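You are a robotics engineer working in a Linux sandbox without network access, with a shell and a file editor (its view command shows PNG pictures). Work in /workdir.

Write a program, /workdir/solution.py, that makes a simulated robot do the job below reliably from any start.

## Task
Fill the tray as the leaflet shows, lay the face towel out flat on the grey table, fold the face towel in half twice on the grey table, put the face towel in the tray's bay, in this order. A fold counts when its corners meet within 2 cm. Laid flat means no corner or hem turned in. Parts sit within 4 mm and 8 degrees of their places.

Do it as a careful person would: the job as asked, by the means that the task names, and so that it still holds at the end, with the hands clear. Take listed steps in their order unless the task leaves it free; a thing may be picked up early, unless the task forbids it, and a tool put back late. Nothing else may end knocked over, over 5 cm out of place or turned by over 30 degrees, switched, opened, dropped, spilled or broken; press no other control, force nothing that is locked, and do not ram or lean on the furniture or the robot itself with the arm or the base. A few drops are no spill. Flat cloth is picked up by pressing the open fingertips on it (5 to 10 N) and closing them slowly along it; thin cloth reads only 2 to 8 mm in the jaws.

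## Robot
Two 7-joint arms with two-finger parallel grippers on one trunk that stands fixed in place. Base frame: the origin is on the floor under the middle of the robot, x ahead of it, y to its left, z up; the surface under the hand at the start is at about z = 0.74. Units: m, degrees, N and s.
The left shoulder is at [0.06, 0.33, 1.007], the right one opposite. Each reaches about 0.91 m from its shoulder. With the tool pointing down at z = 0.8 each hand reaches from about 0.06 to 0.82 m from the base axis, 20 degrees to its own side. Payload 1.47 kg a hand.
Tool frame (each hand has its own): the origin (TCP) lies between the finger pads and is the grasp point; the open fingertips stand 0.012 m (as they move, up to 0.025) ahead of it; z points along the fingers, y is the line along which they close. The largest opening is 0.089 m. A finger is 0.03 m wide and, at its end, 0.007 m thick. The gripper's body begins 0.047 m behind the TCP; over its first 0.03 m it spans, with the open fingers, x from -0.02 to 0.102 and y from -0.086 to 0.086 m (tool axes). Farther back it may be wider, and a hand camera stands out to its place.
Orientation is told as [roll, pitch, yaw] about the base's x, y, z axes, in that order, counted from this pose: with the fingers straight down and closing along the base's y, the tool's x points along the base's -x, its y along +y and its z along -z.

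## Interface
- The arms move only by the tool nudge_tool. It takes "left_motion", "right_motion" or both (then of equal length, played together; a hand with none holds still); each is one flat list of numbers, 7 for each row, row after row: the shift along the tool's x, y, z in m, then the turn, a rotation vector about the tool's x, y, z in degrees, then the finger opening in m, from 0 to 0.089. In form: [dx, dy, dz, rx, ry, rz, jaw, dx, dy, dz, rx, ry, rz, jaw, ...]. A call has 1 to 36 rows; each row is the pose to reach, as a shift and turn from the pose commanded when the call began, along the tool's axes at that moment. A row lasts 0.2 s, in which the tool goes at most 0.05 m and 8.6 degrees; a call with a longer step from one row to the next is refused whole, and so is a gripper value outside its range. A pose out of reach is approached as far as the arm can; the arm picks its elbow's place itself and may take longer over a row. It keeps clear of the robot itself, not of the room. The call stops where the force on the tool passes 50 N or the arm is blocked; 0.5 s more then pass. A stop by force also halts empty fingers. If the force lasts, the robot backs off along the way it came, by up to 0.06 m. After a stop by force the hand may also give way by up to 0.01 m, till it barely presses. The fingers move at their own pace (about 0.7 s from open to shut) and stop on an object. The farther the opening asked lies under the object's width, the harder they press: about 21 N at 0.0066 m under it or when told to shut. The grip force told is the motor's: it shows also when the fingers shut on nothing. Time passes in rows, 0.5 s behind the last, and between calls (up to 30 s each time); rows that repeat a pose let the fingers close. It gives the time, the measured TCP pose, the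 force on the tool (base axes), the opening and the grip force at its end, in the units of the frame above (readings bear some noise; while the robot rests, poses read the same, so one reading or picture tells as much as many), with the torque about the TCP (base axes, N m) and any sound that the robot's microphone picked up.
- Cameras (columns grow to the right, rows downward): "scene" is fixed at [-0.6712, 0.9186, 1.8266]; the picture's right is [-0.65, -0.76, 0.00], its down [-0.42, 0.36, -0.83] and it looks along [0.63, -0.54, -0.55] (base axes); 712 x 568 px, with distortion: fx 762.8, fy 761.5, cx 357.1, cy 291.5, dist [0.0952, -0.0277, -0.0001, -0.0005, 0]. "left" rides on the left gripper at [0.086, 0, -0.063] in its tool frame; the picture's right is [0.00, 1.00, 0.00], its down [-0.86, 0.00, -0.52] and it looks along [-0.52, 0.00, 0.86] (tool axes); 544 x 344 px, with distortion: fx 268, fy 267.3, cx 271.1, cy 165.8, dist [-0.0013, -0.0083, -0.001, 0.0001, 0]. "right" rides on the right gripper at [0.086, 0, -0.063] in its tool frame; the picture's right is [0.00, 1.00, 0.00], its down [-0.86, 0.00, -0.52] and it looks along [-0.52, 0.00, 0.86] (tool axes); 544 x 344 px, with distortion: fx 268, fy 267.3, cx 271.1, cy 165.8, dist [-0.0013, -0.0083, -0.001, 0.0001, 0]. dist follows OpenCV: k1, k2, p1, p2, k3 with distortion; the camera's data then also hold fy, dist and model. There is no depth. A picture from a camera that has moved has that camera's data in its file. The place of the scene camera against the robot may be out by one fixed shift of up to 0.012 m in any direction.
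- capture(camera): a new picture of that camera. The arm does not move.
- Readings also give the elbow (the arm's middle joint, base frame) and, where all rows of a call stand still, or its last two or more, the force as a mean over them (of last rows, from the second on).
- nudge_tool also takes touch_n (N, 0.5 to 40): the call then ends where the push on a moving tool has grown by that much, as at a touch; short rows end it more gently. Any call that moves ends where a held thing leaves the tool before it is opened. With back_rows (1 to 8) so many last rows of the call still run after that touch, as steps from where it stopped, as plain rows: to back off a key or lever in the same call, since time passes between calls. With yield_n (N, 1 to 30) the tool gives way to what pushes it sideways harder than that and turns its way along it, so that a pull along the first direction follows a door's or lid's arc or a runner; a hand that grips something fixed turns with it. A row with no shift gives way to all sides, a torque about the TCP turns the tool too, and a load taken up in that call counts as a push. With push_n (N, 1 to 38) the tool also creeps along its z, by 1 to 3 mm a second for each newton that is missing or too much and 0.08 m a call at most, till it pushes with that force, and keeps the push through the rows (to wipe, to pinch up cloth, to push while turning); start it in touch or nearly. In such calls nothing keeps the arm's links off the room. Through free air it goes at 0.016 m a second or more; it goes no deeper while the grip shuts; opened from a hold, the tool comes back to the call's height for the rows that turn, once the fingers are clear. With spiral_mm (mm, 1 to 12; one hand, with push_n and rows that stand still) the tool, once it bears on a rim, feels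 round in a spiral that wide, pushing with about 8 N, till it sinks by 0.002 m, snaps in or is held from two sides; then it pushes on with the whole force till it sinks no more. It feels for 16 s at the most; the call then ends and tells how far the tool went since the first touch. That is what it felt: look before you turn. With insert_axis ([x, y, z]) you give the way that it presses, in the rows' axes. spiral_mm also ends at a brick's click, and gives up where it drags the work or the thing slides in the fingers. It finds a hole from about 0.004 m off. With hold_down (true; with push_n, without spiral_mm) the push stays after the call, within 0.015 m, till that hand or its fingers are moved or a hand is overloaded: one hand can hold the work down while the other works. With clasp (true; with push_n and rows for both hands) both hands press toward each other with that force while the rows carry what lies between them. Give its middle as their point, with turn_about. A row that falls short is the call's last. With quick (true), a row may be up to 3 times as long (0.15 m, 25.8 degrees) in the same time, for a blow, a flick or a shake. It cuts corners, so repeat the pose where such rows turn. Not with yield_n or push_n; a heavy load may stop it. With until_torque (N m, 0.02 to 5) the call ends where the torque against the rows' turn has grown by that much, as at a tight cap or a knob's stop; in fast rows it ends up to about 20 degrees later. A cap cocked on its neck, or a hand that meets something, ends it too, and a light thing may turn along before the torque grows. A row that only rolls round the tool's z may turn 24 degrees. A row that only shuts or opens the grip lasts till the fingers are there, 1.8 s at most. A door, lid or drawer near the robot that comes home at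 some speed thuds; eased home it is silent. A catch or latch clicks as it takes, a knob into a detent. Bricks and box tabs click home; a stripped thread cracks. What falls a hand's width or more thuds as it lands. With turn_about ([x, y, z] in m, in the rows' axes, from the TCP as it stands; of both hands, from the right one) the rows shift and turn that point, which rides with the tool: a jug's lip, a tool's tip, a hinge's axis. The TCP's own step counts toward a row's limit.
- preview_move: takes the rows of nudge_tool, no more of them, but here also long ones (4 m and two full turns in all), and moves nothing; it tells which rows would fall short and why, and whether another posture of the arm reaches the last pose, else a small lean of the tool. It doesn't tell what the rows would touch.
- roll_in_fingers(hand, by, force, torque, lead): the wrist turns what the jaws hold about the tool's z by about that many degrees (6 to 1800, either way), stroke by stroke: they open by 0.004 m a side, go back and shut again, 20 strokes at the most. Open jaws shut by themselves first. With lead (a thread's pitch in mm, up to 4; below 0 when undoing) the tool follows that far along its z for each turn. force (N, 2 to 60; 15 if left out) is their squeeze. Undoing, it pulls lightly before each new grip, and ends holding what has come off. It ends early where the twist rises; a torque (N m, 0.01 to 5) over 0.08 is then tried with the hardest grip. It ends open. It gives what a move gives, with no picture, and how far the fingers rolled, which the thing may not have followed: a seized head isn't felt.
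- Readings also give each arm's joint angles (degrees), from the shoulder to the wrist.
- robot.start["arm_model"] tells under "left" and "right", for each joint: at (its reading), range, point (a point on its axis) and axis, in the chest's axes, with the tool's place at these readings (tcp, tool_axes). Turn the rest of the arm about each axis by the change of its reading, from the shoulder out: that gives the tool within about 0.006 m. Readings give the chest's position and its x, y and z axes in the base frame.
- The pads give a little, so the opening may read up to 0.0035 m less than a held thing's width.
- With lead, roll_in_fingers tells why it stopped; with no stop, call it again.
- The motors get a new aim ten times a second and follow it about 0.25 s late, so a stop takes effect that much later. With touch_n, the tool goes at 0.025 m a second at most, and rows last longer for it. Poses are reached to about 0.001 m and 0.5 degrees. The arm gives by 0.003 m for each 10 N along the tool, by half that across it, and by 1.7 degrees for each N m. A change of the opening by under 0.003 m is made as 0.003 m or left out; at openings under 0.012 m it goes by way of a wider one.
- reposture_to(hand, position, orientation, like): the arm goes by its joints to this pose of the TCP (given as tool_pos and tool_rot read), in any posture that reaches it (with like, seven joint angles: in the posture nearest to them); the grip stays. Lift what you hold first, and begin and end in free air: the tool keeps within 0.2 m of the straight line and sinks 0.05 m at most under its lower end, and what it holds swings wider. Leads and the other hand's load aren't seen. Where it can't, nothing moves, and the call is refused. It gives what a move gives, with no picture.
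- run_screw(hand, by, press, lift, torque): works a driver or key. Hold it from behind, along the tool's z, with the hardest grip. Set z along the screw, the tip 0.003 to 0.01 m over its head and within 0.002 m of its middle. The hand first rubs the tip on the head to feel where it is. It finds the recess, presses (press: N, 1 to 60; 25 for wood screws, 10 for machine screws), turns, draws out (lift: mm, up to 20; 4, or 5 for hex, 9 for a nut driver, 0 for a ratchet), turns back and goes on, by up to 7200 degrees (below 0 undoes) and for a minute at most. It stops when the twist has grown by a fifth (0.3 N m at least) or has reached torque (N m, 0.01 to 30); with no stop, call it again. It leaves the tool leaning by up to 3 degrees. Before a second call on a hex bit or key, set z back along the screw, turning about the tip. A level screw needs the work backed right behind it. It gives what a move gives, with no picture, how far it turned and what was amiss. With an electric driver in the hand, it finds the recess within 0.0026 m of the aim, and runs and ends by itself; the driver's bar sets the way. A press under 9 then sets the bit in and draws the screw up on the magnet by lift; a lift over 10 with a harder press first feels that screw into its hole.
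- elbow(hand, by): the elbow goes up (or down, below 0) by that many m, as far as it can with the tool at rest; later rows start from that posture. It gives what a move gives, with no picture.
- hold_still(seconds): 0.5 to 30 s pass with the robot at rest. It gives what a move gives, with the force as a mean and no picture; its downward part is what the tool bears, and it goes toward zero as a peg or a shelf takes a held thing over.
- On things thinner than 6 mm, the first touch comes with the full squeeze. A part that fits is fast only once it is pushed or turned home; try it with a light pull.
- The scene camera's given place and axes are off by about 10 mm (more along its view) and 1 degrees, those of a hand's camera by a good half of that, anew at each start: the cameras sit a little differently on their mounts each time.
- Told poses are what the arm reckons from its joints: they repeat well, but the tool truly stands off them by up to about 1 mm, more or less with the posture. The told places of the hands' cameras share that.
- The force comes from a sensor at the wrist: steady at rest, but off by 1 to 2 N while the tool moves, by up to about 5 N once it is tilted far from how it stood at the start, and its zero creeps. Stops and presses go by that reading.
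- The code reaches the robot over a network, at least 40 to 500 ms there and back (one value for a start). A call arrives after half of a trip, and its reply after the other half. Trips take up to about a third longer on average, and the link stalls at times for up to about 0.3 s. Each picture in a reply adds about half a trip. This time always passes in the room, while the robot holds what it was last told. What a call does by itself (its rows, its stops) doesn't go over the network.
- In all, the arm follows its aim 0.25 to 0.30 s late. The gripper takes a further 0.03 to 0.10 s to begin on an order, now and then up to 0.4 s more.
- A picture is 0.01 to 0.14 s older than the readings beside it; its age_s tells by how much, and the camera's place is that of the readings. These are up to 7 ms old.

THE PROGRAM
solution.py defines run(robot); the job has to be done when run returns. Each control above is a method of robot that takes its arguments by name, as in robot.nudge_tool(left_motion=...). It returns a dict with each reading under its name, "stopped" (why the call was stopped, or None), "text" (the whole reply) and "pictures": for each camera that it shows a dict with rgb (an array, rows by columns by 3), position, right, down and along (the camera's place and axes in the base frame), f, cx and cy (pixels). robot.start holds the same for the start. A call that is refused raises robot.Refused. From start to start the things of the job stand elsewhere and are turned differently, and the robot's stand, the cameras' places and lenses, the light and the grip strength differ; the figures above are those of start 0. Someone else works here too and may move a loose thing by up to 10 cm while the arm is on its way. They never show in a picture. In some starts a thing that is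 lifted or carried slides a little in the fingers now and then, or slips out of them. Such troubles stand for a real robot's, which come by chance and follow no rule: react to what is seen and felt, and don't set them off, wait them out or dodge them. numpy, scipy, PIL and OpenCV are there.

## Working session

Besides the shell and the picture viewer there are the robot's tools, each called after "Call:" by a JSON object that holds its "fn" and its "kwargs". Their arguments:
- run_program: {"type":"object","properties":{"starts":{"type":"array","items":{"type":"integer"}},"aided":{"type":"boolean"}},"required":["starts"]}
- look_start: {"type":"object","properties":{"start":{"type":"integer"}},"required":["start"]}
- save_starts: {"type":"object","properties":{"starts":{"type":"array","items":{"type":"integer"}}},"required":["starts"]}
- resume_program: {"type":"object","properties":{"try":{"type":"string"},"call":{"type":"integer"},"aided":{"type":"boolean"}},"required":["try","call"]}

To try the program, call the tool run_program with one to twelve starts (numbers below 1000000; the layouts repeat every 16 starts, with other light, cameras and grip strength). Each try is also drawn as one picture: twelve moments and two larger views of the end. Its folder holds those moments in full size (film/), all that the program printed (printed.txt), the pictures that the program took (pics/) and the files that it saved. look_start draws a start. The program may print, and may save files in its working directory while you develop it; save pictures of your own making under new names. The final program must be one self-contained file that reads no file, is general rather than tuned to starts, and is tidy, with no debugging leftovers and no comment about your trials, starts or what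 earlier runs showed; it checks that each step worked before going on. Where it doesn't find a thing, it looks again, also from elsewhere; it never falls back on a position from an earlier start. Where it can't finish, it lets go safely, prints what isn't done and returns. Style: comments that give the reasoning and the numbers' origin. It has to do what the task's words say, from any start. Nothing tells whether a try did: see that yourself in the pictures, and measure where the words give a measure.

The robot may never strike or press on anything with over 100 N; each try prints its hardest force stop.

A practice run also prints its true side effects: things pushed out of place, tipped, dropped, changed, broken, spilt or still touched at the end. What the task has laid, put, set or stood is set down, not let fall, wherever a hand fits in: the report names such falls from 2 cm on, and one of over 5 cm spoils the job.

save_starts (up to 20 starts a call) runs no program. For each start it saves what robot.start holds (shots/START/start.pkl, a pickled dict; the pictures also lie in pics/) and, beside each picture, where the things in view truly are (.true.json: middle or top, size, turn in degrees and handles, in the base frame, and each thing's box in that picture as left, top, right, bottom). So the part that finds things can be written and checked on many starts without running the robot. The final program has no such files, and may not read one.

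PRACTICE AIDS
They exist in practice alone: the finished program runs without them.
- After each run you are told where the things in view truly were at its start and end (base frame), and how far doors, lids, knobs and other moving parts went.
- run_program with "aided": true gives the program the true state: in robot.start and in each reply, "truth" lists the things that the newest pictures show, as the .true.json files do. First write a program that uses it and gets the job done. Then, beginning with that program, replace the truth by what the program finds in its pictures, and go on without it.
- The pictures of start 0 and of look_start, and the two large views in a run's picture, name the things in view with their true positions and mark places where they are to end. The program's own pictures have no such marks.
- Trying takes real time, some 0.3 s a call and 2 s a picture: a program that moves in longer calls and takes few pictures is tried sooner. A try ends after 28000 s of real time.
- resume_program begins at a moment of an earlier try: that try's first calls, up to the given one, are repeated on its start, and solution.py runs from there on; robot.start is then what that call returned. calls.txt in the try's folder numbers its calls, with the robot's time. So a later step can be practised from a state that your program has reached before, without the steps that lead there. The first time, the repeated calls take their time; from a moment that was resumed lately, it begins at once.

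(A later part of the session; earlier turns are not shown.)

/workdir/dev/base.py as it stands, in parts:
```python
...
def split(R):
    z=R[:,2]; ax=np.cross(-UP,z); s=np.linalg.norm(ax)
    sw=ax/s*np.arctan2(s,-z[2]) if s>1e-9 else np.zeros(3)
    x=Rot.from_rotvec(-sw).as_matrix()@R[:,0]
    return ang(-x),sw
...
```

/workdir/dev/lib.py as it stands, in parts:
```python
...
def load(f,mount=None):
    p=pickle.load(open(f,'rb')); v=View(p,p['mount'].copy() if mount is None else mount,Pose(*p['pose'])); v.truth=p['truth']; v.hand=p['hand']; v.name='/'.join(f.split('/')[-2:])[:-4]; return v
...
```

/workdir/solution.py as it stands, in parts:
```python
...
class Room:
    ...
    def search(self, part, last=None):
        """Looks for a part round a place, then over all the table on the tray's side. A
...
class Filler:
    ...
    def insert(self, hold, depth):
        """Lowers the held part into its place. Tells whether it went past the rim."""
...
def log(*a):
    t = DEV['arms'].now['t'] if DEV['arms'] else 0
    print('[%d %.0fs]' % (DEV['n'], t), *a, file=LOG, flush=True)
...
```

```bash
cd /workdir; cat src/40_things.py src/60_fill.py
```

```text
# ---------------------------------------------------------------------------------------
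# The tray, its parts and the leaflet. Their sizes are measured in calibrated pictures.
# ---------------------------------------------------------------------------------------

# The tray's own axes: u from its middle toward the row of pockets, v to the left of that.
TRAY_HALF = (0.145, 0.118)
WALL_TOP, BLOCK_TOP, TRAY_FLOOR, DISH_FLOOR = 0.022, 0.018, 0.006, 0.0135
BLOCK_U, POCKET_U, BAY_U = 0.071, 0.1083, -0.034
BAY_HALF = (0.103, 0.110)

# body: height of the coloured part; top: radius of the flat top; pocket: its v in the tray;
# grip: height of the fingertips on the part, such that they stay over the 12 mm deep pocket.
# The order is the leaflet's. It also brings each bottle in between lower neighbours.
Part = namedtuple("Part", "name stuff radius height body top pocket grip")
DISH, SOAP, *BOTTLES = PARTS = (
    Part("soap dish", "grey", 0.028, 0.0225, 0.0225, 0.028, 0.083, 0.0135),
    Part("soap", "yellow", 0.0205, 0.0215, 0.0215, 0.0203, 0.083, 0.011),
    Part("foot soak jar", "blue", 0.019, 0.052, 0.040, 0.0168, -0.092, 0.022),
    Part("lip balm", "orange", 0.010, 0.0623, 0.049, 0.0098, -0.010, 0.034),
    Part("body oil", "green", 0.013, 0.0723, 0.056, 0.0078, -0.047, 0.036),
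    Part("bath foam", "pink", 0.015, 0.085, 0.066, 0.0088, 0.029, 0.045))
PLAY = 0.001                                  # a pocket's radius over its part's

# The leaflet's face, from the middle of its lower edge: half its width, its lean, its height.
LEAFLET = (0.21, 0.134, 0.265)
RING = np.array([heading(a) for a in np.arange(32) * 11.25])


class Spot(namedtuple("Spot", "x y yaw")):
    """Where a thing stands on the table; turns its own coordinates into the base's and back."""

    def world(self, local):
        return np.asarray(local) @ turn(UP * self.yaw).T + [self.x, self.y, TABLE]

    def local(self, points):
        return (np.asarray(points) - [self.x, self.y, TABLE]) @ turn(UP * self.yaw)


def plan_grid(low, high, pitch, z):
    """Points of a level rectangle; the first index runs along x, the second along y."""
    x, y = np.meshgrid(*[np.arange(low[k], high[k], pitch) for k in (0, 1)], indexing="ij")
    return np.stack([x, y, np.full_like(x, z)], -1)


WORK_AREA = (np.array([0.15, -0.75]), np.array([1.05, 0.85]))   # what the hands can get at


def spot_tray(views):
    """The tray's rough place: the best fit of a wooden rectangle with grey round it."""
    pitch, best = 0.005, (0.0, None)
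    grid = plan_grid(*WORK_AREA, pitch, TABLE + BLOCK_TOP)
    wood = sum(np.nan_to_num(2 * v.at(v.shows("wood"), grid) - 1) for v in views).clip(-1, 1)
    grey = sum(np.nan_to_num(v.at(v.shows("grey"), grid)) for v in views).clip(0, 1)
    patch = plan_grid((-0.22, -0.22), (0.221, 0.221), pitch, 0.0)
    for yaw in range(-40, 41, 4):             # the pockets face away from the robot
        out = (np.abs(patch @ turn(UP * yaw))[..., :2] - TRAY_HALF).max(-1)
        inside, around = out < 0, (out > 0) & (out < 0.025)
        score = sum(cv2.filter2D(image, -1, (part / part.sum()).astype(np.float32),
                                 borderType=cv2.BORDER_CONSTANT)
                    for image, part in ((wood, inside), (grey / 2, around)))
        at = np.unravel_index(np.argmax(score), score.shape)
        best = max(best, (score[at], Spot(*grid[at][:2], yaw)), key=lambda b: b[0])
    return best[1] if best[0] > 0.8 else None   # a whole tray scores 1.5


def tray_edges(tray, view, reach):
    """Points of the tray (its own axes) with the pixel and normal of their edge in a view."""
    (long, wide), eye = TRAY_HALF, tray.local(view.place)
    corners = np.array([[long, -wide, 0], [long, wide, 0], [-long, wide, 0], [-long, -wide, 0]])
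    outline, outward = [], []
    for k, normal in enumerate(RING[::8]):
        side = np.linspace(corners[k], corners[(k + 1) % 4], 32)[1:-1]
        if (eye - corners[k]) @ normal < 0:   # seen from outside, a wall ends at the table
            side[:, 2] = np.where(side[:, 0] > BLOCK_U, BLOCK_TOP, WALL_TOP)
        outline.append(side)
        outward.append(np.tile(normal, (len(side), 1)))
    kinds = [(view.warmth, np.vstack(outline), np.vstack(outward), "grey")]
    if reach <= 6:                            # farther off, one pocket is taken for another
        pockets = [p for p in PARTS if p is not SOAP]
        rims = [[POCKET_U, p.pocket, BLOCK_TOP] + RING * (p.radius + PLAY) for p in pockets]
        kinds.append((view.light, np.vstack(rims), np.tile(-RING, (len(pockets), 1)), "wood"))
    found = []
    for image, points, normals, beyond in kinds:
        ok, pixels, across = view.edges(image, tray.world(points),
                                        normals @ turn(UP * tray.yaw).T, reach, 0.03)
        # The colours to both sides tell the tray's edges from those of things before it.
        ok &= sample(view.shows("wood"), pixels - 3 * across) > 0.5
        ok &= sample(view.shows(beyond), pixels + 4 * across) > 0.5
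        found.append((points[ok], pixels[ok], across[ok]))
    return [np.vstack(column) for column in zip(*found)]


def fit_tray(tray, views, reaches, calibrate=False):
    """Fits the tray to its edges in views of one camera, and with calibrate that camera's
    mount too. Gives the tray and how many edge points lie within a pixel of it."""
    mount = views[0].mount
    for reach in reaches:
        edges = [tray_edges(tray, view, reach) for view in views]

        def misses(x):
            spot, error = Spot(*x[:3]), x[3:] if calibrate else mount
            off = [np.sum((view.project(spot.world(points), error) - pixels) * across, 1)
                   for view, (points, pixels, across) in zip(views, edges)]
            # What the edges leave open stays near: the mounts err by some 8 mm and 0.6 degrees.
            return np.concatenate(off + [(x - np.r_[tray, np.zeros(6)][:len(x)]) / scale])

        scale = np.array([0.02, 0.02, 3.0] + [0.008] * 3 + [0.6] * 3)[:9 if calibrate else 3]
        fit = least_squares(misses, np.r_[tray, mount][:len(scale)], loss="cauchy",
                            f_scale=max(0.5, reach / 5), x_scale=scale)
        tray = Spot(*fit.x[:3])
        if calibrate:
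            mount[:] = fit.x[3:]
    return tray, int(np.sum(np.abs(fit.fun[:-len(scale)]) < 1.0))


def spot_table_edge(views, tray):
    """The x of the table's near edge left of the tray: the first straight break in the grey."""
    grid = plan_grid((tray.x - 0.36, tray.y + 0.14), (tray.x - 0.10, tray.y + 0.6), 0.002, TABLE)
    breaks = np.zeros(len(grid) - 4)
    for view in views:
        light, strength = (view.at(view.masked(image), grid) for image in (view.light, view.strength))
        step = np.abs(np.log(light[4:] / light[:-4])) + np.abs(strength[4:] - strength[:-4])
        # The share of the line, as far as it is in sight, along which light or colour jump.
        breaks = np.maximum(breaks, np.sum(step > 0.15, 1) / np.maximum(np.isfinite(step).sum(1), 100))
    lines = ndimage.label(breaks > 0.8)[0]
    return float(grid[2:-2, 0, 0][lines == lines.max()].mean()) if lines.any() else None


def leaflet_face(across, up):
    """Points of the leaflet's face (its own axes); across runs -1 to 1, up 0 to 1."""
    across, up = np.broadcast_arrays(across, up)
    return np.stack([up * LEAFLET[1], across * LEAFLET[0], up * LEAFLET[2]], -1)


def spot_leaflet(views, tray):
    """The leaflet stands beyond the tray: an outline with print inside and bare table outside."""
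    along, up = np.linspace(-1, 1, 15), np.linspace(0.03, 0.4, 6)

    def outline(by):
        return np.vstack([leaflet_face(along, -by), leaflet_face(-1 - by, up), leaflet_face(1 + by, up)])

    points = np.vstack([outline(0.0), outline(0.07), outline(-0.25)])
    weights = np.repeat([1.0, -1.2, 0.5], len(points) // 3)
    lines = []
    for view in views:
        # Print and edges are sharp, shadows are soft.
        plain = np.abs(view.light - cv2.GaussianBlur(view.light, (0, 0), 1.5)) < 0.025
        lines.append(view.masked(np.exp(-(ndimage.distance_transform_edt(plain) / 2.5) ** 2)))
    spot = Spot(tray.x + 0.3, tray.y + 0.25, 0.0)
    for wide, pitch, turned, step in (((0.18, 0.3), 0.01, 30, 3.0), ((0.015, 0.02), 0.003, 3, 1.0)):
        grid = plan_grid(spot[:2] - np.array(wide), spot[:2] + np.array(wide), pitch, TABLE)
        grid, tries = grid.reshape(-1, 1, 3), []
        for yaw in spot.yaw + np.arange(-turned, turned + 0.1, step):
            placed = grid + points @ turn(UP * yaw).T
            score = sum(np.nan_to_num(v.at(image, placed)) for v, image in zip(views, lines)) @ weights
            tries.append((score.max(), Spot(*grid[np.argmax(score), 0, :2], yaw)))
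        score, spot = max(tries)
    return spot if score > 12 else None       # as if 12 outline points met a line


def top_image(view, part):
    """An image in which a part's top stands out: tops are white, but for the soap's."""
    return view.warmth if part is SOAP else view.white


def fit_top(view, part, foot, reach=4):
    """Fits a standing part's foot to the round edge of its top. Gives the foot and the share
    of the edge that lies within a pixel."""
    rim = RING * part.top + UP * part.height
    for reach in (reach, 2):
        ok, pixels, across = view.edges(top_image(view, part), foot + rim, RING, reach, 0.04)
        if ok.sum() < 8:
            return foot, 0.0
        fit = least_squares(lambda xy: np.sum((view.project(at_height(xy, foot[2]) + rim[ok])
                                               - pixels[ok]) * across[ok], 1),
                            foot[:2], loss="cauchy", f_scale=0.5, x_scale=0.001)
        foot = at_height(fit.x, foot[2])
    return foot, np.sum(np.abs(fit.fun) < 1.3) / len(RING)


def body_colour(view, part, foot):
    """How much of the side that a standing part turns to the camera has the part's colour."""
    toward = bearing(view.place - foot)
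    points = [foot + heading(toward + a) * part.radius * 0.7 + UP * part.body * f
              for a in (-50, 0, 50) for f in (0.3, 0.55, 0.8)]
    return float(np.mean(np.nan_to_num(view.at(view.shows(part.stuff), np.array(points)))))


def spot_tops(view, part, low, high, base=TABLE):
    """Feet of the places in a rectangle where a view has a top of the part's size and height."""
    pitch = 0.002
    grid = plan_grid(low, high, pitch, base + part.height)
    plan = np.nan_to_num(view.at(view.masked(top_image(view, part)), grid), nan=0.0)
    steps = [[np.roll(plan, np.round(-ray[:2] * r / pitch).astype(int), (0, 1))
              for r in (part.top - 0.003, part.top + 0.003)] for ray in RING[::2]]
    # Brighter inside than outside nearly all round: 13 of 16 rays.
    contrast = np.partition([inner - outer for inner, outer in steps], 3, axis=0)[3]
    peaks = (contrast > 0.08) & (contrast == ndimage.maximum_filter(contrast, 9))
    order = np.argsort(-contrast[peaks])[:8]
    fits = [fit_top(view, part, at_height(point, base)) for point in grid[peaks][order]]
    return [foot for foot, share in fits if share > 0.7]


def spot_lying(view, part, base):
    """A bottle on its side: the middle of its body and the bearing of its axis, or None."""
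    blobs, count = ndimage.label(ndimage.binary_opening(view.shows(part.stuff) > 0, iterations=2))
    patch, best = plan_grid((-0.06, -0.06), (0.0605, 0.0605), 0.0015, 0.0), (0.55, None, 0)
    for label in 1 + np.argsort(-np.bincount(blobs.ravel(), minlength=count + 1)[1:])[:3]:
        rough = view.on_plane(np.argwhere(blobs == label).mean(0)[::-1], base + part.radius)
        colour = np.nan_to_num(view.at(view.shows(part.stuff), rough + patch))
        for axis in range(0, 180, 3):
            out = (np.abs(patch @ turn(UP * axis))[..., :2] - [part.body / 2, part.radius]).max(-1)
            inside, around = out < 0, (out > 0) & (out < 0.006)
            # A perfect match scores 1.
            score = cv2.filter2D(colour, -1, np.float32(inside / inside.sum() - around / around.sum()))
            at = np.unravel_index(np.argmax(score), score.shape)
            best = best_of([best, (score[at], rough + patch[at], axis)])
    log('lying', part.name, rnd(best[0], 2), best[1] is not None and rnd(best[1]), best[2])  #DEV
    return None if best[1] is None else best[1:]


def cap_bearing(views, part, middle, axis):
    """Which end of a lying bottle is capped: white plastic lies beyond the colour there, and
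    shaded table beyond the other. The hand shades some views, so all of them have a say."""
    cap = plan_grid((part.body / 2 + 0.003, -part.top / 2),
                    (part.height - part.body / 2 - 0.001, part.top / 2), 0.002, 0.0)
    one, other = (middle + cap @ turn(UP * way).T for way in (axis, axis + 180))
    return axis + 180 * (sum(np.nansum(v.at(v.white, one) - v.at(v.white, other)) for v in views) < 0)

# ---------------------------------------------------------------------------------------
# Filling the tray. The parts stand on the right, so the right hand does it.
# ---------------------------------------------------------------------------------------

class Filler:
    HAND = "right"
    LOOSE = 0.016                             # the jaws pass a part with 8 mm to each side
    ROOMY = 0.015                             # more room round the hand than this gains nothing

    def __init__(self, room):
        self.room, self.arms = room, room.arms

    def seat(self, part):
        """Where a part's foot belongs, and how deep that lies under the rim round it."""
        if part is SOAP:
            return self.room.feet[DISH] + UP * DISH_FLOOR, DISH.height - DISH_FLOOR
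        return self.room.tray.world([POCKET_U, part.pocket, TRAY_FLOOR]), BLOCK_TOP - TRAY_FLOOR

    def ease(self, hold, but=()):
        """Scores a hold that is come to from above, in metres of room; -1 is out of reach."""
        if not (twist_ok(self.HAND, hold) and in_reach(self.HAND, hold)
                and in_reach(self.HAND, raised(hold, 0.11))):
            return -1.0
        loose = opened(hold, hold.jaw + self.LOOSE)
        gap = min(self.room.gap(*hand_balls(raised(loose, h)), but) for h in (0, 0.02, 0.05, 0.1))
        return min(gap, self.ROOMY) - 2e-5 * abs(wrist_twist(self.HAND, hold) - 180)

    def best_hold(self, part, foot, tilt):
        """The score and pose of the best hold on a part that stands at foot, with the fingers
        tilted about their closing line. Parts are round, so the yaw is free."""
        in_place = foot[2] > TABLE and self.room.tray.local(foot)[0] > BLOCK_U
        but = (part, DISH, self.room.tray) if in_place else (part,)
        yaws = bearing(foot - SHOULDER[self.HAND]) + np.arange(50, 311, 10)
        holds = [Pose(foot + UP * part.grip, facing(y, tilt, y), 2 * part.radius) for y in yaws]
        return best_of((self.ease(hold, but), hold) for hold in holds)

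    def best_spare(self, part, tilt, under, twists):
        """The score and pose for setting a part down on free table beside the tray. under is
        the point, in the tool's axes, that is to meet the table."""
        options = []
        for spot in self.room.tray.world(plan_grid((-0.04, -0.32), (0.2, -0.19), 0.06, 0.0)).reshape(-1, 3):
            free = self.room.gap(spot[None] + UP * 0.02, np.array([0.05]))
            for yaw in bearing(spot - SHOULDER[self.HAND]) + np.array(twists):
                axes = facing(yaw, tilt, yaw)
                hold = Pose(spot - axes @ under, axes, 2 * part.radius)
                options.append((min(self.ease(hold), free), hold))
        return best_of(options)

    def plan(self, part):
        """The least tilt at which the hand has reach and room at both ends of the move."""
        best = (-0.5, None)
        for tilt in (0, -8, 8, -16, 16, -24, 24, -32, 32, -40, -48):
            if best[0] < self.ROOMY - 2e-4 * abs(tilt):
                ends = [self.best_hold(part, foot, tilt)[0] for foot in (self.room.feet[part], self.seat(part)[0])]
                best = best_of([best, (min(ends) - 2e-4 * abs(tilt), tilt)])
        log('plan', part.name, rnd(best[0], 4), best[1])  #DEV
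        if best[1] is None:
            raise Unfinished(f"the {part.name} or its place is out of reach")
        return best[1]

    def take(self, hold, top):
        """Comes down on a part whose top is at that height and grips it. Tells if that worked."""
        hand, loose = self.HAND, opened(hold, hold.jaw + self.LOOSE)
        self.arms.go({hand: at_least(loose, top + 0.015)})
        if self.arms.go({hand: loose}, step=0.005, touch_n=5.0) and self.arms.grip(hand, hold.jaw):
            return True
        log('grip failed', self.arms.width(hand))  #DEV
        self.arms.release(hand, loose.jaw)
        return False

    def let_go(self, hold):
        self.arms.release(self.HAND, hold.jaw + 0.012)
        self.arms.go({self.HAND: at_least(self.arms.pose(self.HAND), OVER_ALL)}, step=0.025)

    def set_down(self, part, goal, load):
        """Carries the held part to a pose over bare table and lowers it till it touches."""
        hand = self.HAND
        self.room.carry(hand, goal, load, part.radius)
        if self.arms.holds(hand, goal.jaw):
            here = self.arms.pose(hand)
            down = here._replace(tip=at_height(here.tip, goal.tip[2] - 0.006))
            self.arms.go({hand: down}, step=0.003, touch_n=3.0)
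        self.let_go(goal)

    def pick(self, part):
        """One attempt to take a standing part. Gives the tilt of the hold, or None."""
        hand, room = self.HAND, self.room
        tilt, planned = self.plan(part), dict(room.feet)
        hold = self.best_hold(part, planned[part], tilt)[1]
        room.travel({hand: at_least(opened(hold, hold.jaw + self.LOOSE), OVER_ALL)})
        view = self.arms.look(hand)
        room.spot_parts([view])
        foot, share = fit_top(view, part, room.feet[part])
        devpart(self.arms, 'seen', part, foot, share, 'yaw', round(yaw_and_swing(hold.axes)[0]))  #DEV
        if share < 0.6:
            del room.feet[part]
        elif all(span(room.feet[p] - planned.get(p, UP)) < 0.008 for p in room.feet):   # none moved
            if self.take(hold._replace(tip=foot + UP * part.grip), foot[2] + part.height):
                del room.feet[part]
                return tilt
        return None

    def stand_up(self, part, middle, cap):
        """Takes a fallen bottle aslant from its cap's end and turns it upright about the jaws'
        closing line. The 90 degrees are shared out so that the camera clears the table both
        times. Where the arm cannot come from that end, it only lays the bottle more handily."""
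        rest = self.room.surface(middle)
        foot = middle - heading(cap) * part.body / 2
        ways = [(0, -55, 35, (100, 140, 180, 220, 260)), (180, 30, -60, (150, 180, 210))]
        ways += [(flip, tilt, tilt, twists) for tilt in (0, -25, 20)
                 for flip, twists in ((0, (180,)), (180, (50, 310)))]
        options = []
        for flip, tilt, then, twists in ways:
            corner = 0.002 + 0.015 * abs(np.sin(np.radians(tilt)))   # of the 30 mm wide finger
            hold = Pose(rest + UP * corner, facing(cap + flip, tilt, cap + flip), 2 * part.radius)
            under = ((foot if then != tilt else rest) - hold.tip) @ hold.axes
            score, goal = self.best_spare(part, then, under, twists)
            options.append((min(score, self.ease(hold)) - 0.008 * (then == tilt), hold, goal))
        score, hold, goal = best_of(options)
        log('stand up', rnd(score, 4), rnd(hold.tip), rnd(hold.axes[:, 2], 2), rnd(goal.tip), rnd(goal.axes[:, 2], 2))  #DEV
        if score < -0.5:
            raise Unfinished(f"the {part.name} has fallen out of reach")
        self.room.travel({self.HAND: at_least(opened(hold, hold.jaw + self.LOOSE), OVER_ALL)})
        if self.take(hold, middle[2] + part.radius + 0.01):
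            axis = foot + np.outer([part.radius / 2, part.height - part.radius / 2], heading(cap))
            self.set_down(part, goal, (axis - hold.tip) @ hold.axes)

    def insert(self, hold, depth):
        """Lowers the held part into its place. Tells whether it went past the rim."""
        hand = self.HAND

        def lower():
            here = self.arms.pose(hand)
            self.arms.go({hand: here._replace(tip=at_height(here.tip, hold.tip[2] - 0.003))},
                         step=0.002, touch_n=4.0)
            log('touch', rnd((self.arms.pose(hand).tip - hold.tip) * 1e3, 1))  #DEV
            return self.arms.pose(hand).tip[2] - hold.tip[2] < 0.45 * depth

        self.arms.go({hand: raised(hold, depth + 0.008)}, step=0.025)
        if lower() or lower():                # brushing the rim also ends the first descent
            return True
        here = self.arms.pose(hand)
        self.arms.play({hand: [here] * 4}, push_n=6.0, spiral_mm=4.0,
                       insert_axis=[float(v) for v in -here.axes[2]])
        log('spiral', rnd((self.arms.pose(hand).tip - hold.tip) * 1e3, 1))  #DEV
        return self.arms.pose(hand).tip[2] - hold.tip[2] < 0.45 * depth

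    def place(self, part, tilt):
        """One attempt to set the held part in. Whatever happens, the hand ends empty."""
        hand, room = self.HAND, self.room
        hold = self.best_hold(part, self.seat(part)[0], tilt)[1]
        up = hold.axes[2]                     # the part's axis, in the tool's axes
        load = np.outer(np.array([part.radius, part.height]) - part.grip, up)
        there = room.carry(hand, raised(hold, 0.04), load, part.radius)
        if not self.arms.holds(hand, hold.jaw):
            log('LOST', part.name, (truth() or {}).get(TN[part.name]))  #DEV
            return self.let_go(hold)
        view = self.arms.look(hand)
        steady = there and room.track_tray(view)
        if steady and part is SOAP:
            room.feet[DISH] = fit_top(view, DISH, room.feet[DISH])[0]
        devpart(self.arms, 'in hand', part, self.arms.pose(hand).tip - UP * part.grip, 0, 'yaw', round(yaw_and_swing(hold.axes)[0]))  #DEV
        seat, depth = self.seat(part)
        hold = hold._replace(tip=seat + UP * part.grip)
        if steady and self.insert(hold, depth):
            self.let_go(hold)
            foot, share = fit_top(self.arms.look(hand), part, seat)
            devpart(self.arms, 'placed', part, foot, share, 'vs seat', rnd((foot - seat) * 1e3, 1))  #DEV
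            if self.is_seated(part, foot, share):
                room.feet[part] = seat
                room.seated.add(part)
        else:
            # It has slid in the fingers, or the tray has been moved: start afresh.
            log('PUT BACK', part.name, there, steady)  #DEV
            self.set_down(part, self.best_spare(part, tilt, -up * part.grip, (90, 135, 180, 225, 270))[1], load)
            room.refind_tray(hand)

    def is_seated(self, part, foot, share):
        """A part on the rim would show 8 mm too high, which reads as 4 mm or more aside."""
        return share > 0.6 and span(foot - self.seat(part)[0]) < 0.0035

    def fill(self, part):
        room, last = self.room, None
        for _ in range(14):                   # a fall costs up to three rounds
            lying = None if part in room.feet else room.search(part, last)
            if lying:
                self.stand_up(part, *lying)
            elif part in room.feet and self.is_seated(part, room.feet[part], 1.0):
                room.seated.add(part)
            elif (tilt := self.pick(part)) is not None:
                self.place(part, tilt)
            if part in room.seated:
                return
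            last = at_height(self.arms.pose(self.HAND).tip, TABLE)
        raise Unfinished(f"the {part.name} could not be set into its place")

    def run(self):
        for part in PARTS:
            self.fill(part)
```

View /workdir/start0/pics/000_scene.png

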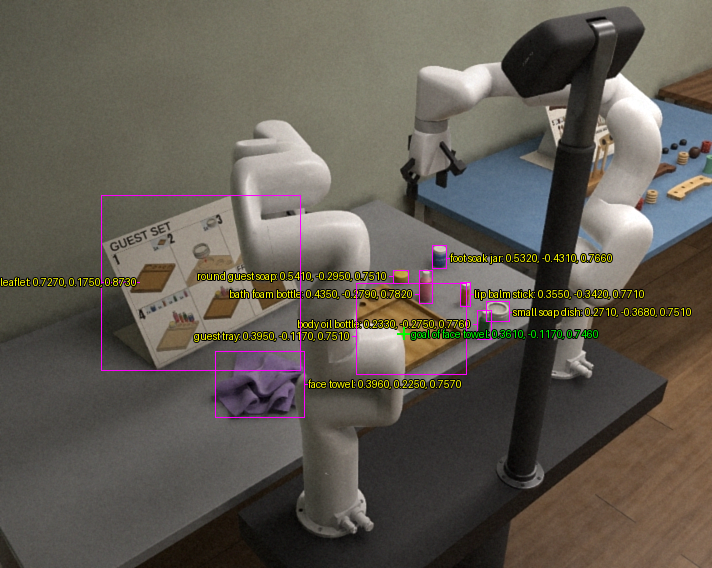

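```bash
cd /workdir; for d in runs/030_start*; do echo $d; grep -A12 CYCLE $d/log.txt | grep 'pinch\|end1\|landed\|FOLD1' | cut -c1-150; done | head -70; python3 - <<'E'
import pickle,glob
p=pickle.load(open(sorted(glob.glob('/workdir/runs/030_start324/p*_left.pkl'))[-4],'rb'))
print(p['truth']['face towel'])
E
```

```text
runs/030_start210
[113 292s]   pinch left touch 0.0025 end 0.0025 w 0.0029 corner0 [1.0, 15.0, 9.0]
[116 299s]   pinch right touch 0.0034 end 0.0036 w 0.0043 corner1 [-2.0, -7.0, -2.0]
[130 331s]   end1 R [-23, 17, 11] L [-18, 0, 22]
[132 335s]   landed 15 28 hem 18 23
[138 343s] FOLD1 R [5, 9, 15] L [-2, 4, 7]
[142 352s]   pinch left touch 0.0058 end 0.0060 w 0.0060 corner2 [30.0, -10.0, -1.0]
runs/030_start224
runs/030_start243
[91 233s]   pinch left touch 0.0030 end 0.0032 w 0.0049 corner1 [-1.0, 13.0, 12.0]
[94 239s]   pinch right touch 0.0028 end 0.0026 w 0.0040 corner2 [-1.0, -7.0, 0.0]
[108 269s]   end1 R [-15, 14, 12] L [-19, -1, 24]
[110 273s]   landed 19 30 hem 19 16
[116 281s] FOLD1 R [15, 11, 15] L [0, 4, 10]
[120 294s]   pinch left touch 0.0062 end 0.0049 w 0.0085 corner3 [18.0, -3.0, -2.0]
runs/030_start263
runs/030_start273
[94 276s]   pinch left touch 0.0031 end 0.0036 w 0.0028 corner2 [-1.0, 11.0, 12.0]
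[97 288s]   pinch right touch 0.0032 end 0.0034 w 0.0037 corner1 [-3.0, -7.0, 16.0]
[111 326s]   end1 R [-35, 15, 23] L [-36, 1, 24]
[113 332s]   landed 15 19 hem 35 34
[122 351s] FOLD1 R [-14, 12, 0] L [-21, -2, 7]
[126 361s]   pinch left touch 0.0169 end 0.0060 w 0.0000 corner1 [17.0, -5.0, -2.0]
runs/030_start294
[101 294s]   pinch left touch 0.0027 end 0.0033 w 0.0032 corner2 [-0.0, 14.0, 12.0]
[104 300s]   pinch right touch 0.0034 end 0.0029 w 0.0043 corner3 [-1.0, -4.0, 3.0]
[118 336s]   end1 R [-30, 17, 13] L [-31, -1, 24]
[120 340s]   landed 16 30 hem 31 31
[126 350s] FOLD1 R [-1, 12, 16] L [-15, 4, 7]
[130 360s]   pinch left touch 0.0054 end 0.0059 w 0.0073 corner0 [27.0, -11.0, 13.0]
runs/030_start313
runs/030_start324
[66 167s]   pinch left touch 0.0027 end 0.0035 w 0.0040 corner3 [0.0, 19.0, -1.0]
[69 177s]   pinch right touch 0.0041 end 0.0057 w 0.0048 corner2 [-2.0, -2.0, -5.0]
[83 207s]   end1 R [-25, 20, 6] L [-22, 5, 10]
[85 211s]   landed 20 28 hem 20 22
[91 218s] FOLD1 R [6, 11, 11] L [0, 5, 14]
[95 226s]   pinch left touch 0.0058 end 0.0070 w 0.0064 corner1 [28.0, -11.0, 11.0]
runs/030_start351
[88 250s]   pinch left touch 0.0031 end 0.0031 w 0.0039 corner1 [-0.0, 17.0, 12.0]
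[91 260s]   pinch right touch 0.0032 end 0.0033 w 0.0036 corner2 [-1.0, -6.0, 11.0]
[105 296s]   end1 R [-22, 12, 14] L [-27, 4, 25]
[107 300s]   landed 13 15 hem 27 23
[113 310s] FOLD1 R [-7, 14, 8] L [-13, 5, 10]
[117 319s]   pinch left touch 0.0064 end 0.0061 w 0.0067 corner2 [29.0, 3.0, 18.0]
runs/030_start366
[62 167s]   pinch left touch 0.0029 end 0.0037 w 0.0036 corner3 [-1.0, 10.0, -1.0]
[65 178s]   pinch right touch 0.0028 end 0.0029 w 0.0045 corner2 [-2.0, 0.0, 16.0]
[79 210s]   end1 R [-16, 21, 29] L [-19, -3, 10]
[81 214s]   landed 19 32 hem 20 16
[87 223s] FOLD1 R [15, 14, -2] L [-1, 3, 19]
[91 232s]   pinch left touch 0.0061 end 0.0073 w 0.0067 corner1 [17.0, -3.0, 8.0]
runs/030_start380
[126 320s]   pinch left touch 0.0025 end 0.0030 w 0.0063 corner0 [0.0, 12.0, 13.0]
[129 331s]   pinch right touch 0.0031 end 0.0034 w 0.0067 corner3 [-0.0, -13.0, 13.0]
[143 363s]   end1 R [-19, 9, 24] L [-20, -1, 23]
[145 367s]   landed 18 20 hem 20 18
[151 375s] FOLD1 R [2, 7, 9] L [-2, 1, 9]
[155 388s]   pinch left touch 0.0061 end 0.0049 w 0.0084 corner2 [34.0, -13.0, 1.0]
runs/030_start389
[107 284s]   pinch left touch 0.0079 end 0.0077 w 0.0065 corner3 [-1.0, -1.0, 2.0]
[110 294s]   pinch right touch 0.0034 end 0.0037 w 0.0072 corner2 [-1.0, -14.0, 12.0]
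[124 326s]   end1 R [-19, 7, 25] L [-19, -15, 14]
[126 331s]   landed 17 18 hem 20 18
[132 341s] FOLD1 R [0, 4, 8] L [-3, -5, 9]
[136 350s]   pinch left touch 0.0061 end 0.0060 w 0.0068 corner1 [28.0, -15.0, 7.0]
{'name': 'face towel', 'centre': [0.489, -0.249, 0.878], 'corners': [[0.425, -0.211, 0.835], [0.431, -0.304, 0.893], [0.539, -0.304, 0.82], [0.48, -0.169, 0.841]], 'top_z': 0.998, 'own_corners': [[0.5, -0.239, 0.81], [0.494, -0.236, 0.998], [0.485, -0.244, 0.997], [0.478, -0.249, 0.997]], 'lies_open': 0.15}
```

```bash
cd /workdir; python3 - <<'E'
import pickle,glob,re,ast,numpy as np,sys
sys.path.insert(0,'.')
import solution as S
for d in sorted(glob.glob('runs/030_start*')):
    L=open(d+'/log.txt').read()
    m=re.search(r'\[(\d+) \d+s\] CYCLE',L)
    if not m: continue
    n=int(m[1]); p=pickle.load(open(d+'/p%03d_left.pkl'%n,'rb')); C=np.array(p['truth']['face towel']['own_corners'])
    J={int(l.split()[0]):[ast.literal_eval(x) for x in re.findall(r'\[.*?\]',l)] for l in open(d+'/joints.txt')}
    ps=re.findall(r'\[(\d+) \d+s\]   pinch (left|right).*corner(\d) (.*)',L[m.end():])[:2]
    out=[]
    for k,h,c,off in ps:
        tcp=np.array(J[int(k)][2+(h=='right')]); pre=np.array(J[int(k)-1][2+(h=='right')]); c=C[int(c)]
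        out.append((h,np.round(c,3).tolist(),np.round((pre-c)*1e3).tolist(),np.round((tcp-c)*1e3).tolist(),off))
    print(d[-3:],*out,sep='\n   ')
E
```

```text
210
   ('left', [0.352, 0.27, 0.743], [-3.0, -14.0, 23.0], [17.0, -16.0, 24.0], '[1.0, 15.0, 9.0]')
   ('right', [0.34, -0.019, 0.744], [-0.0, 14.0, 23.0], [20.0, 15.0, 24.0], '[-2.0, -7.0, -2.0]')
243
   ('left', [0.352, 0.368, 0.75], [1.0, -14.0, 16.0], [21.0, -15.0, 17.0], '[-1.0, 13.0, 12.0]')
   ('right', [0.345, 0.079, 0.743], [1.0, 12.0, 23.0], [20.0, 13.0, 24.0], '[-1.0, -7.0, 0.0]')
273
   ('left', [0.352, 0.357, 0.745], [3.0, -18.0, 22.0], [22.0, -19.0, 23.0], '[-1.0, 11.0, 12.0]')
   ('right', [0.333, 0.07, 0.757], [-1.0, 8.0, 10.0], [18.0, 8.0, 11.0], '[-3.0, -7.0, 16.0]')
294
   ('left', [0.465, 0.416, 0.745], [2.0, -17.0, 21.0], [22.0, -16.0, 22.0], '[-0.0, 14.0, 12.0]')
   ('right', [0.453, 0.124, 0.748], [1.0, 14.0, 19.0], [21.0, 15.0, 19.0], '[-1.0, -4.0, 3.0]')
324
   ('left', [0.348, 0.366, 0.744], [1.0, -18.0, 22.0], [22.0, -19.0, 24.0], '[0.0, 19.0, -1.0]')
   ('right', [0.338, 0.072, 0.744], [1.0, 14.0, 24.0], [21.0, 15.0, 26.0], '[-2.0, -2.0, -5.0]')
351
   ('left', [0.446, 0.465, 0.745], [2.0, -20.0, 22.0], [22.0, -21.0, 22.0], '[-0.0, 17.0, 12.0]')
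   ('right', [0.436, 0.172, 0.743], [1.0, 13.0, 24.0], [20.0, 14.0, 24.0], '[-1.0, -6.0, 11.0]')
366
   ('left', [0.332, 0.362, 0.743], [4.0, -13.0, 23.0], [24.0, -13.0, 25.0], '[-1.0, 10.0, -1.0]')
   ('right', [0.344, 0.073, 0.746], [-3.0, 13.0, 20.0], [17.0, 15.0, 21.0], '[-2.0, 0.0, 16.0]')
380
   ('left', [0.316, 0.225, 0.747], [3.0, -12.0, 19.0], [21.0, -12.0, 20.0], '[0.0, 12.0, 13.0]')
   ('right', [0.322, -0.066, 0.747], [1.0, 16.0, 20.0], [20.0, 18.0, 21.0], '[-0.0, -13.0, 13.0]')
389
   ('left', [0.304, 0.317, 0.746], [1.0, -11.0, 24.0], [20.0, -10.0, 24.0], '[-1.0, -1.0, 2.0]')
   ('right', [0.306, 0.029, 0.745], [3.0, 15.0, 22.0], [22.0, 16.0, 23.0], '[-1.0, -14.0, 12.0]')
```

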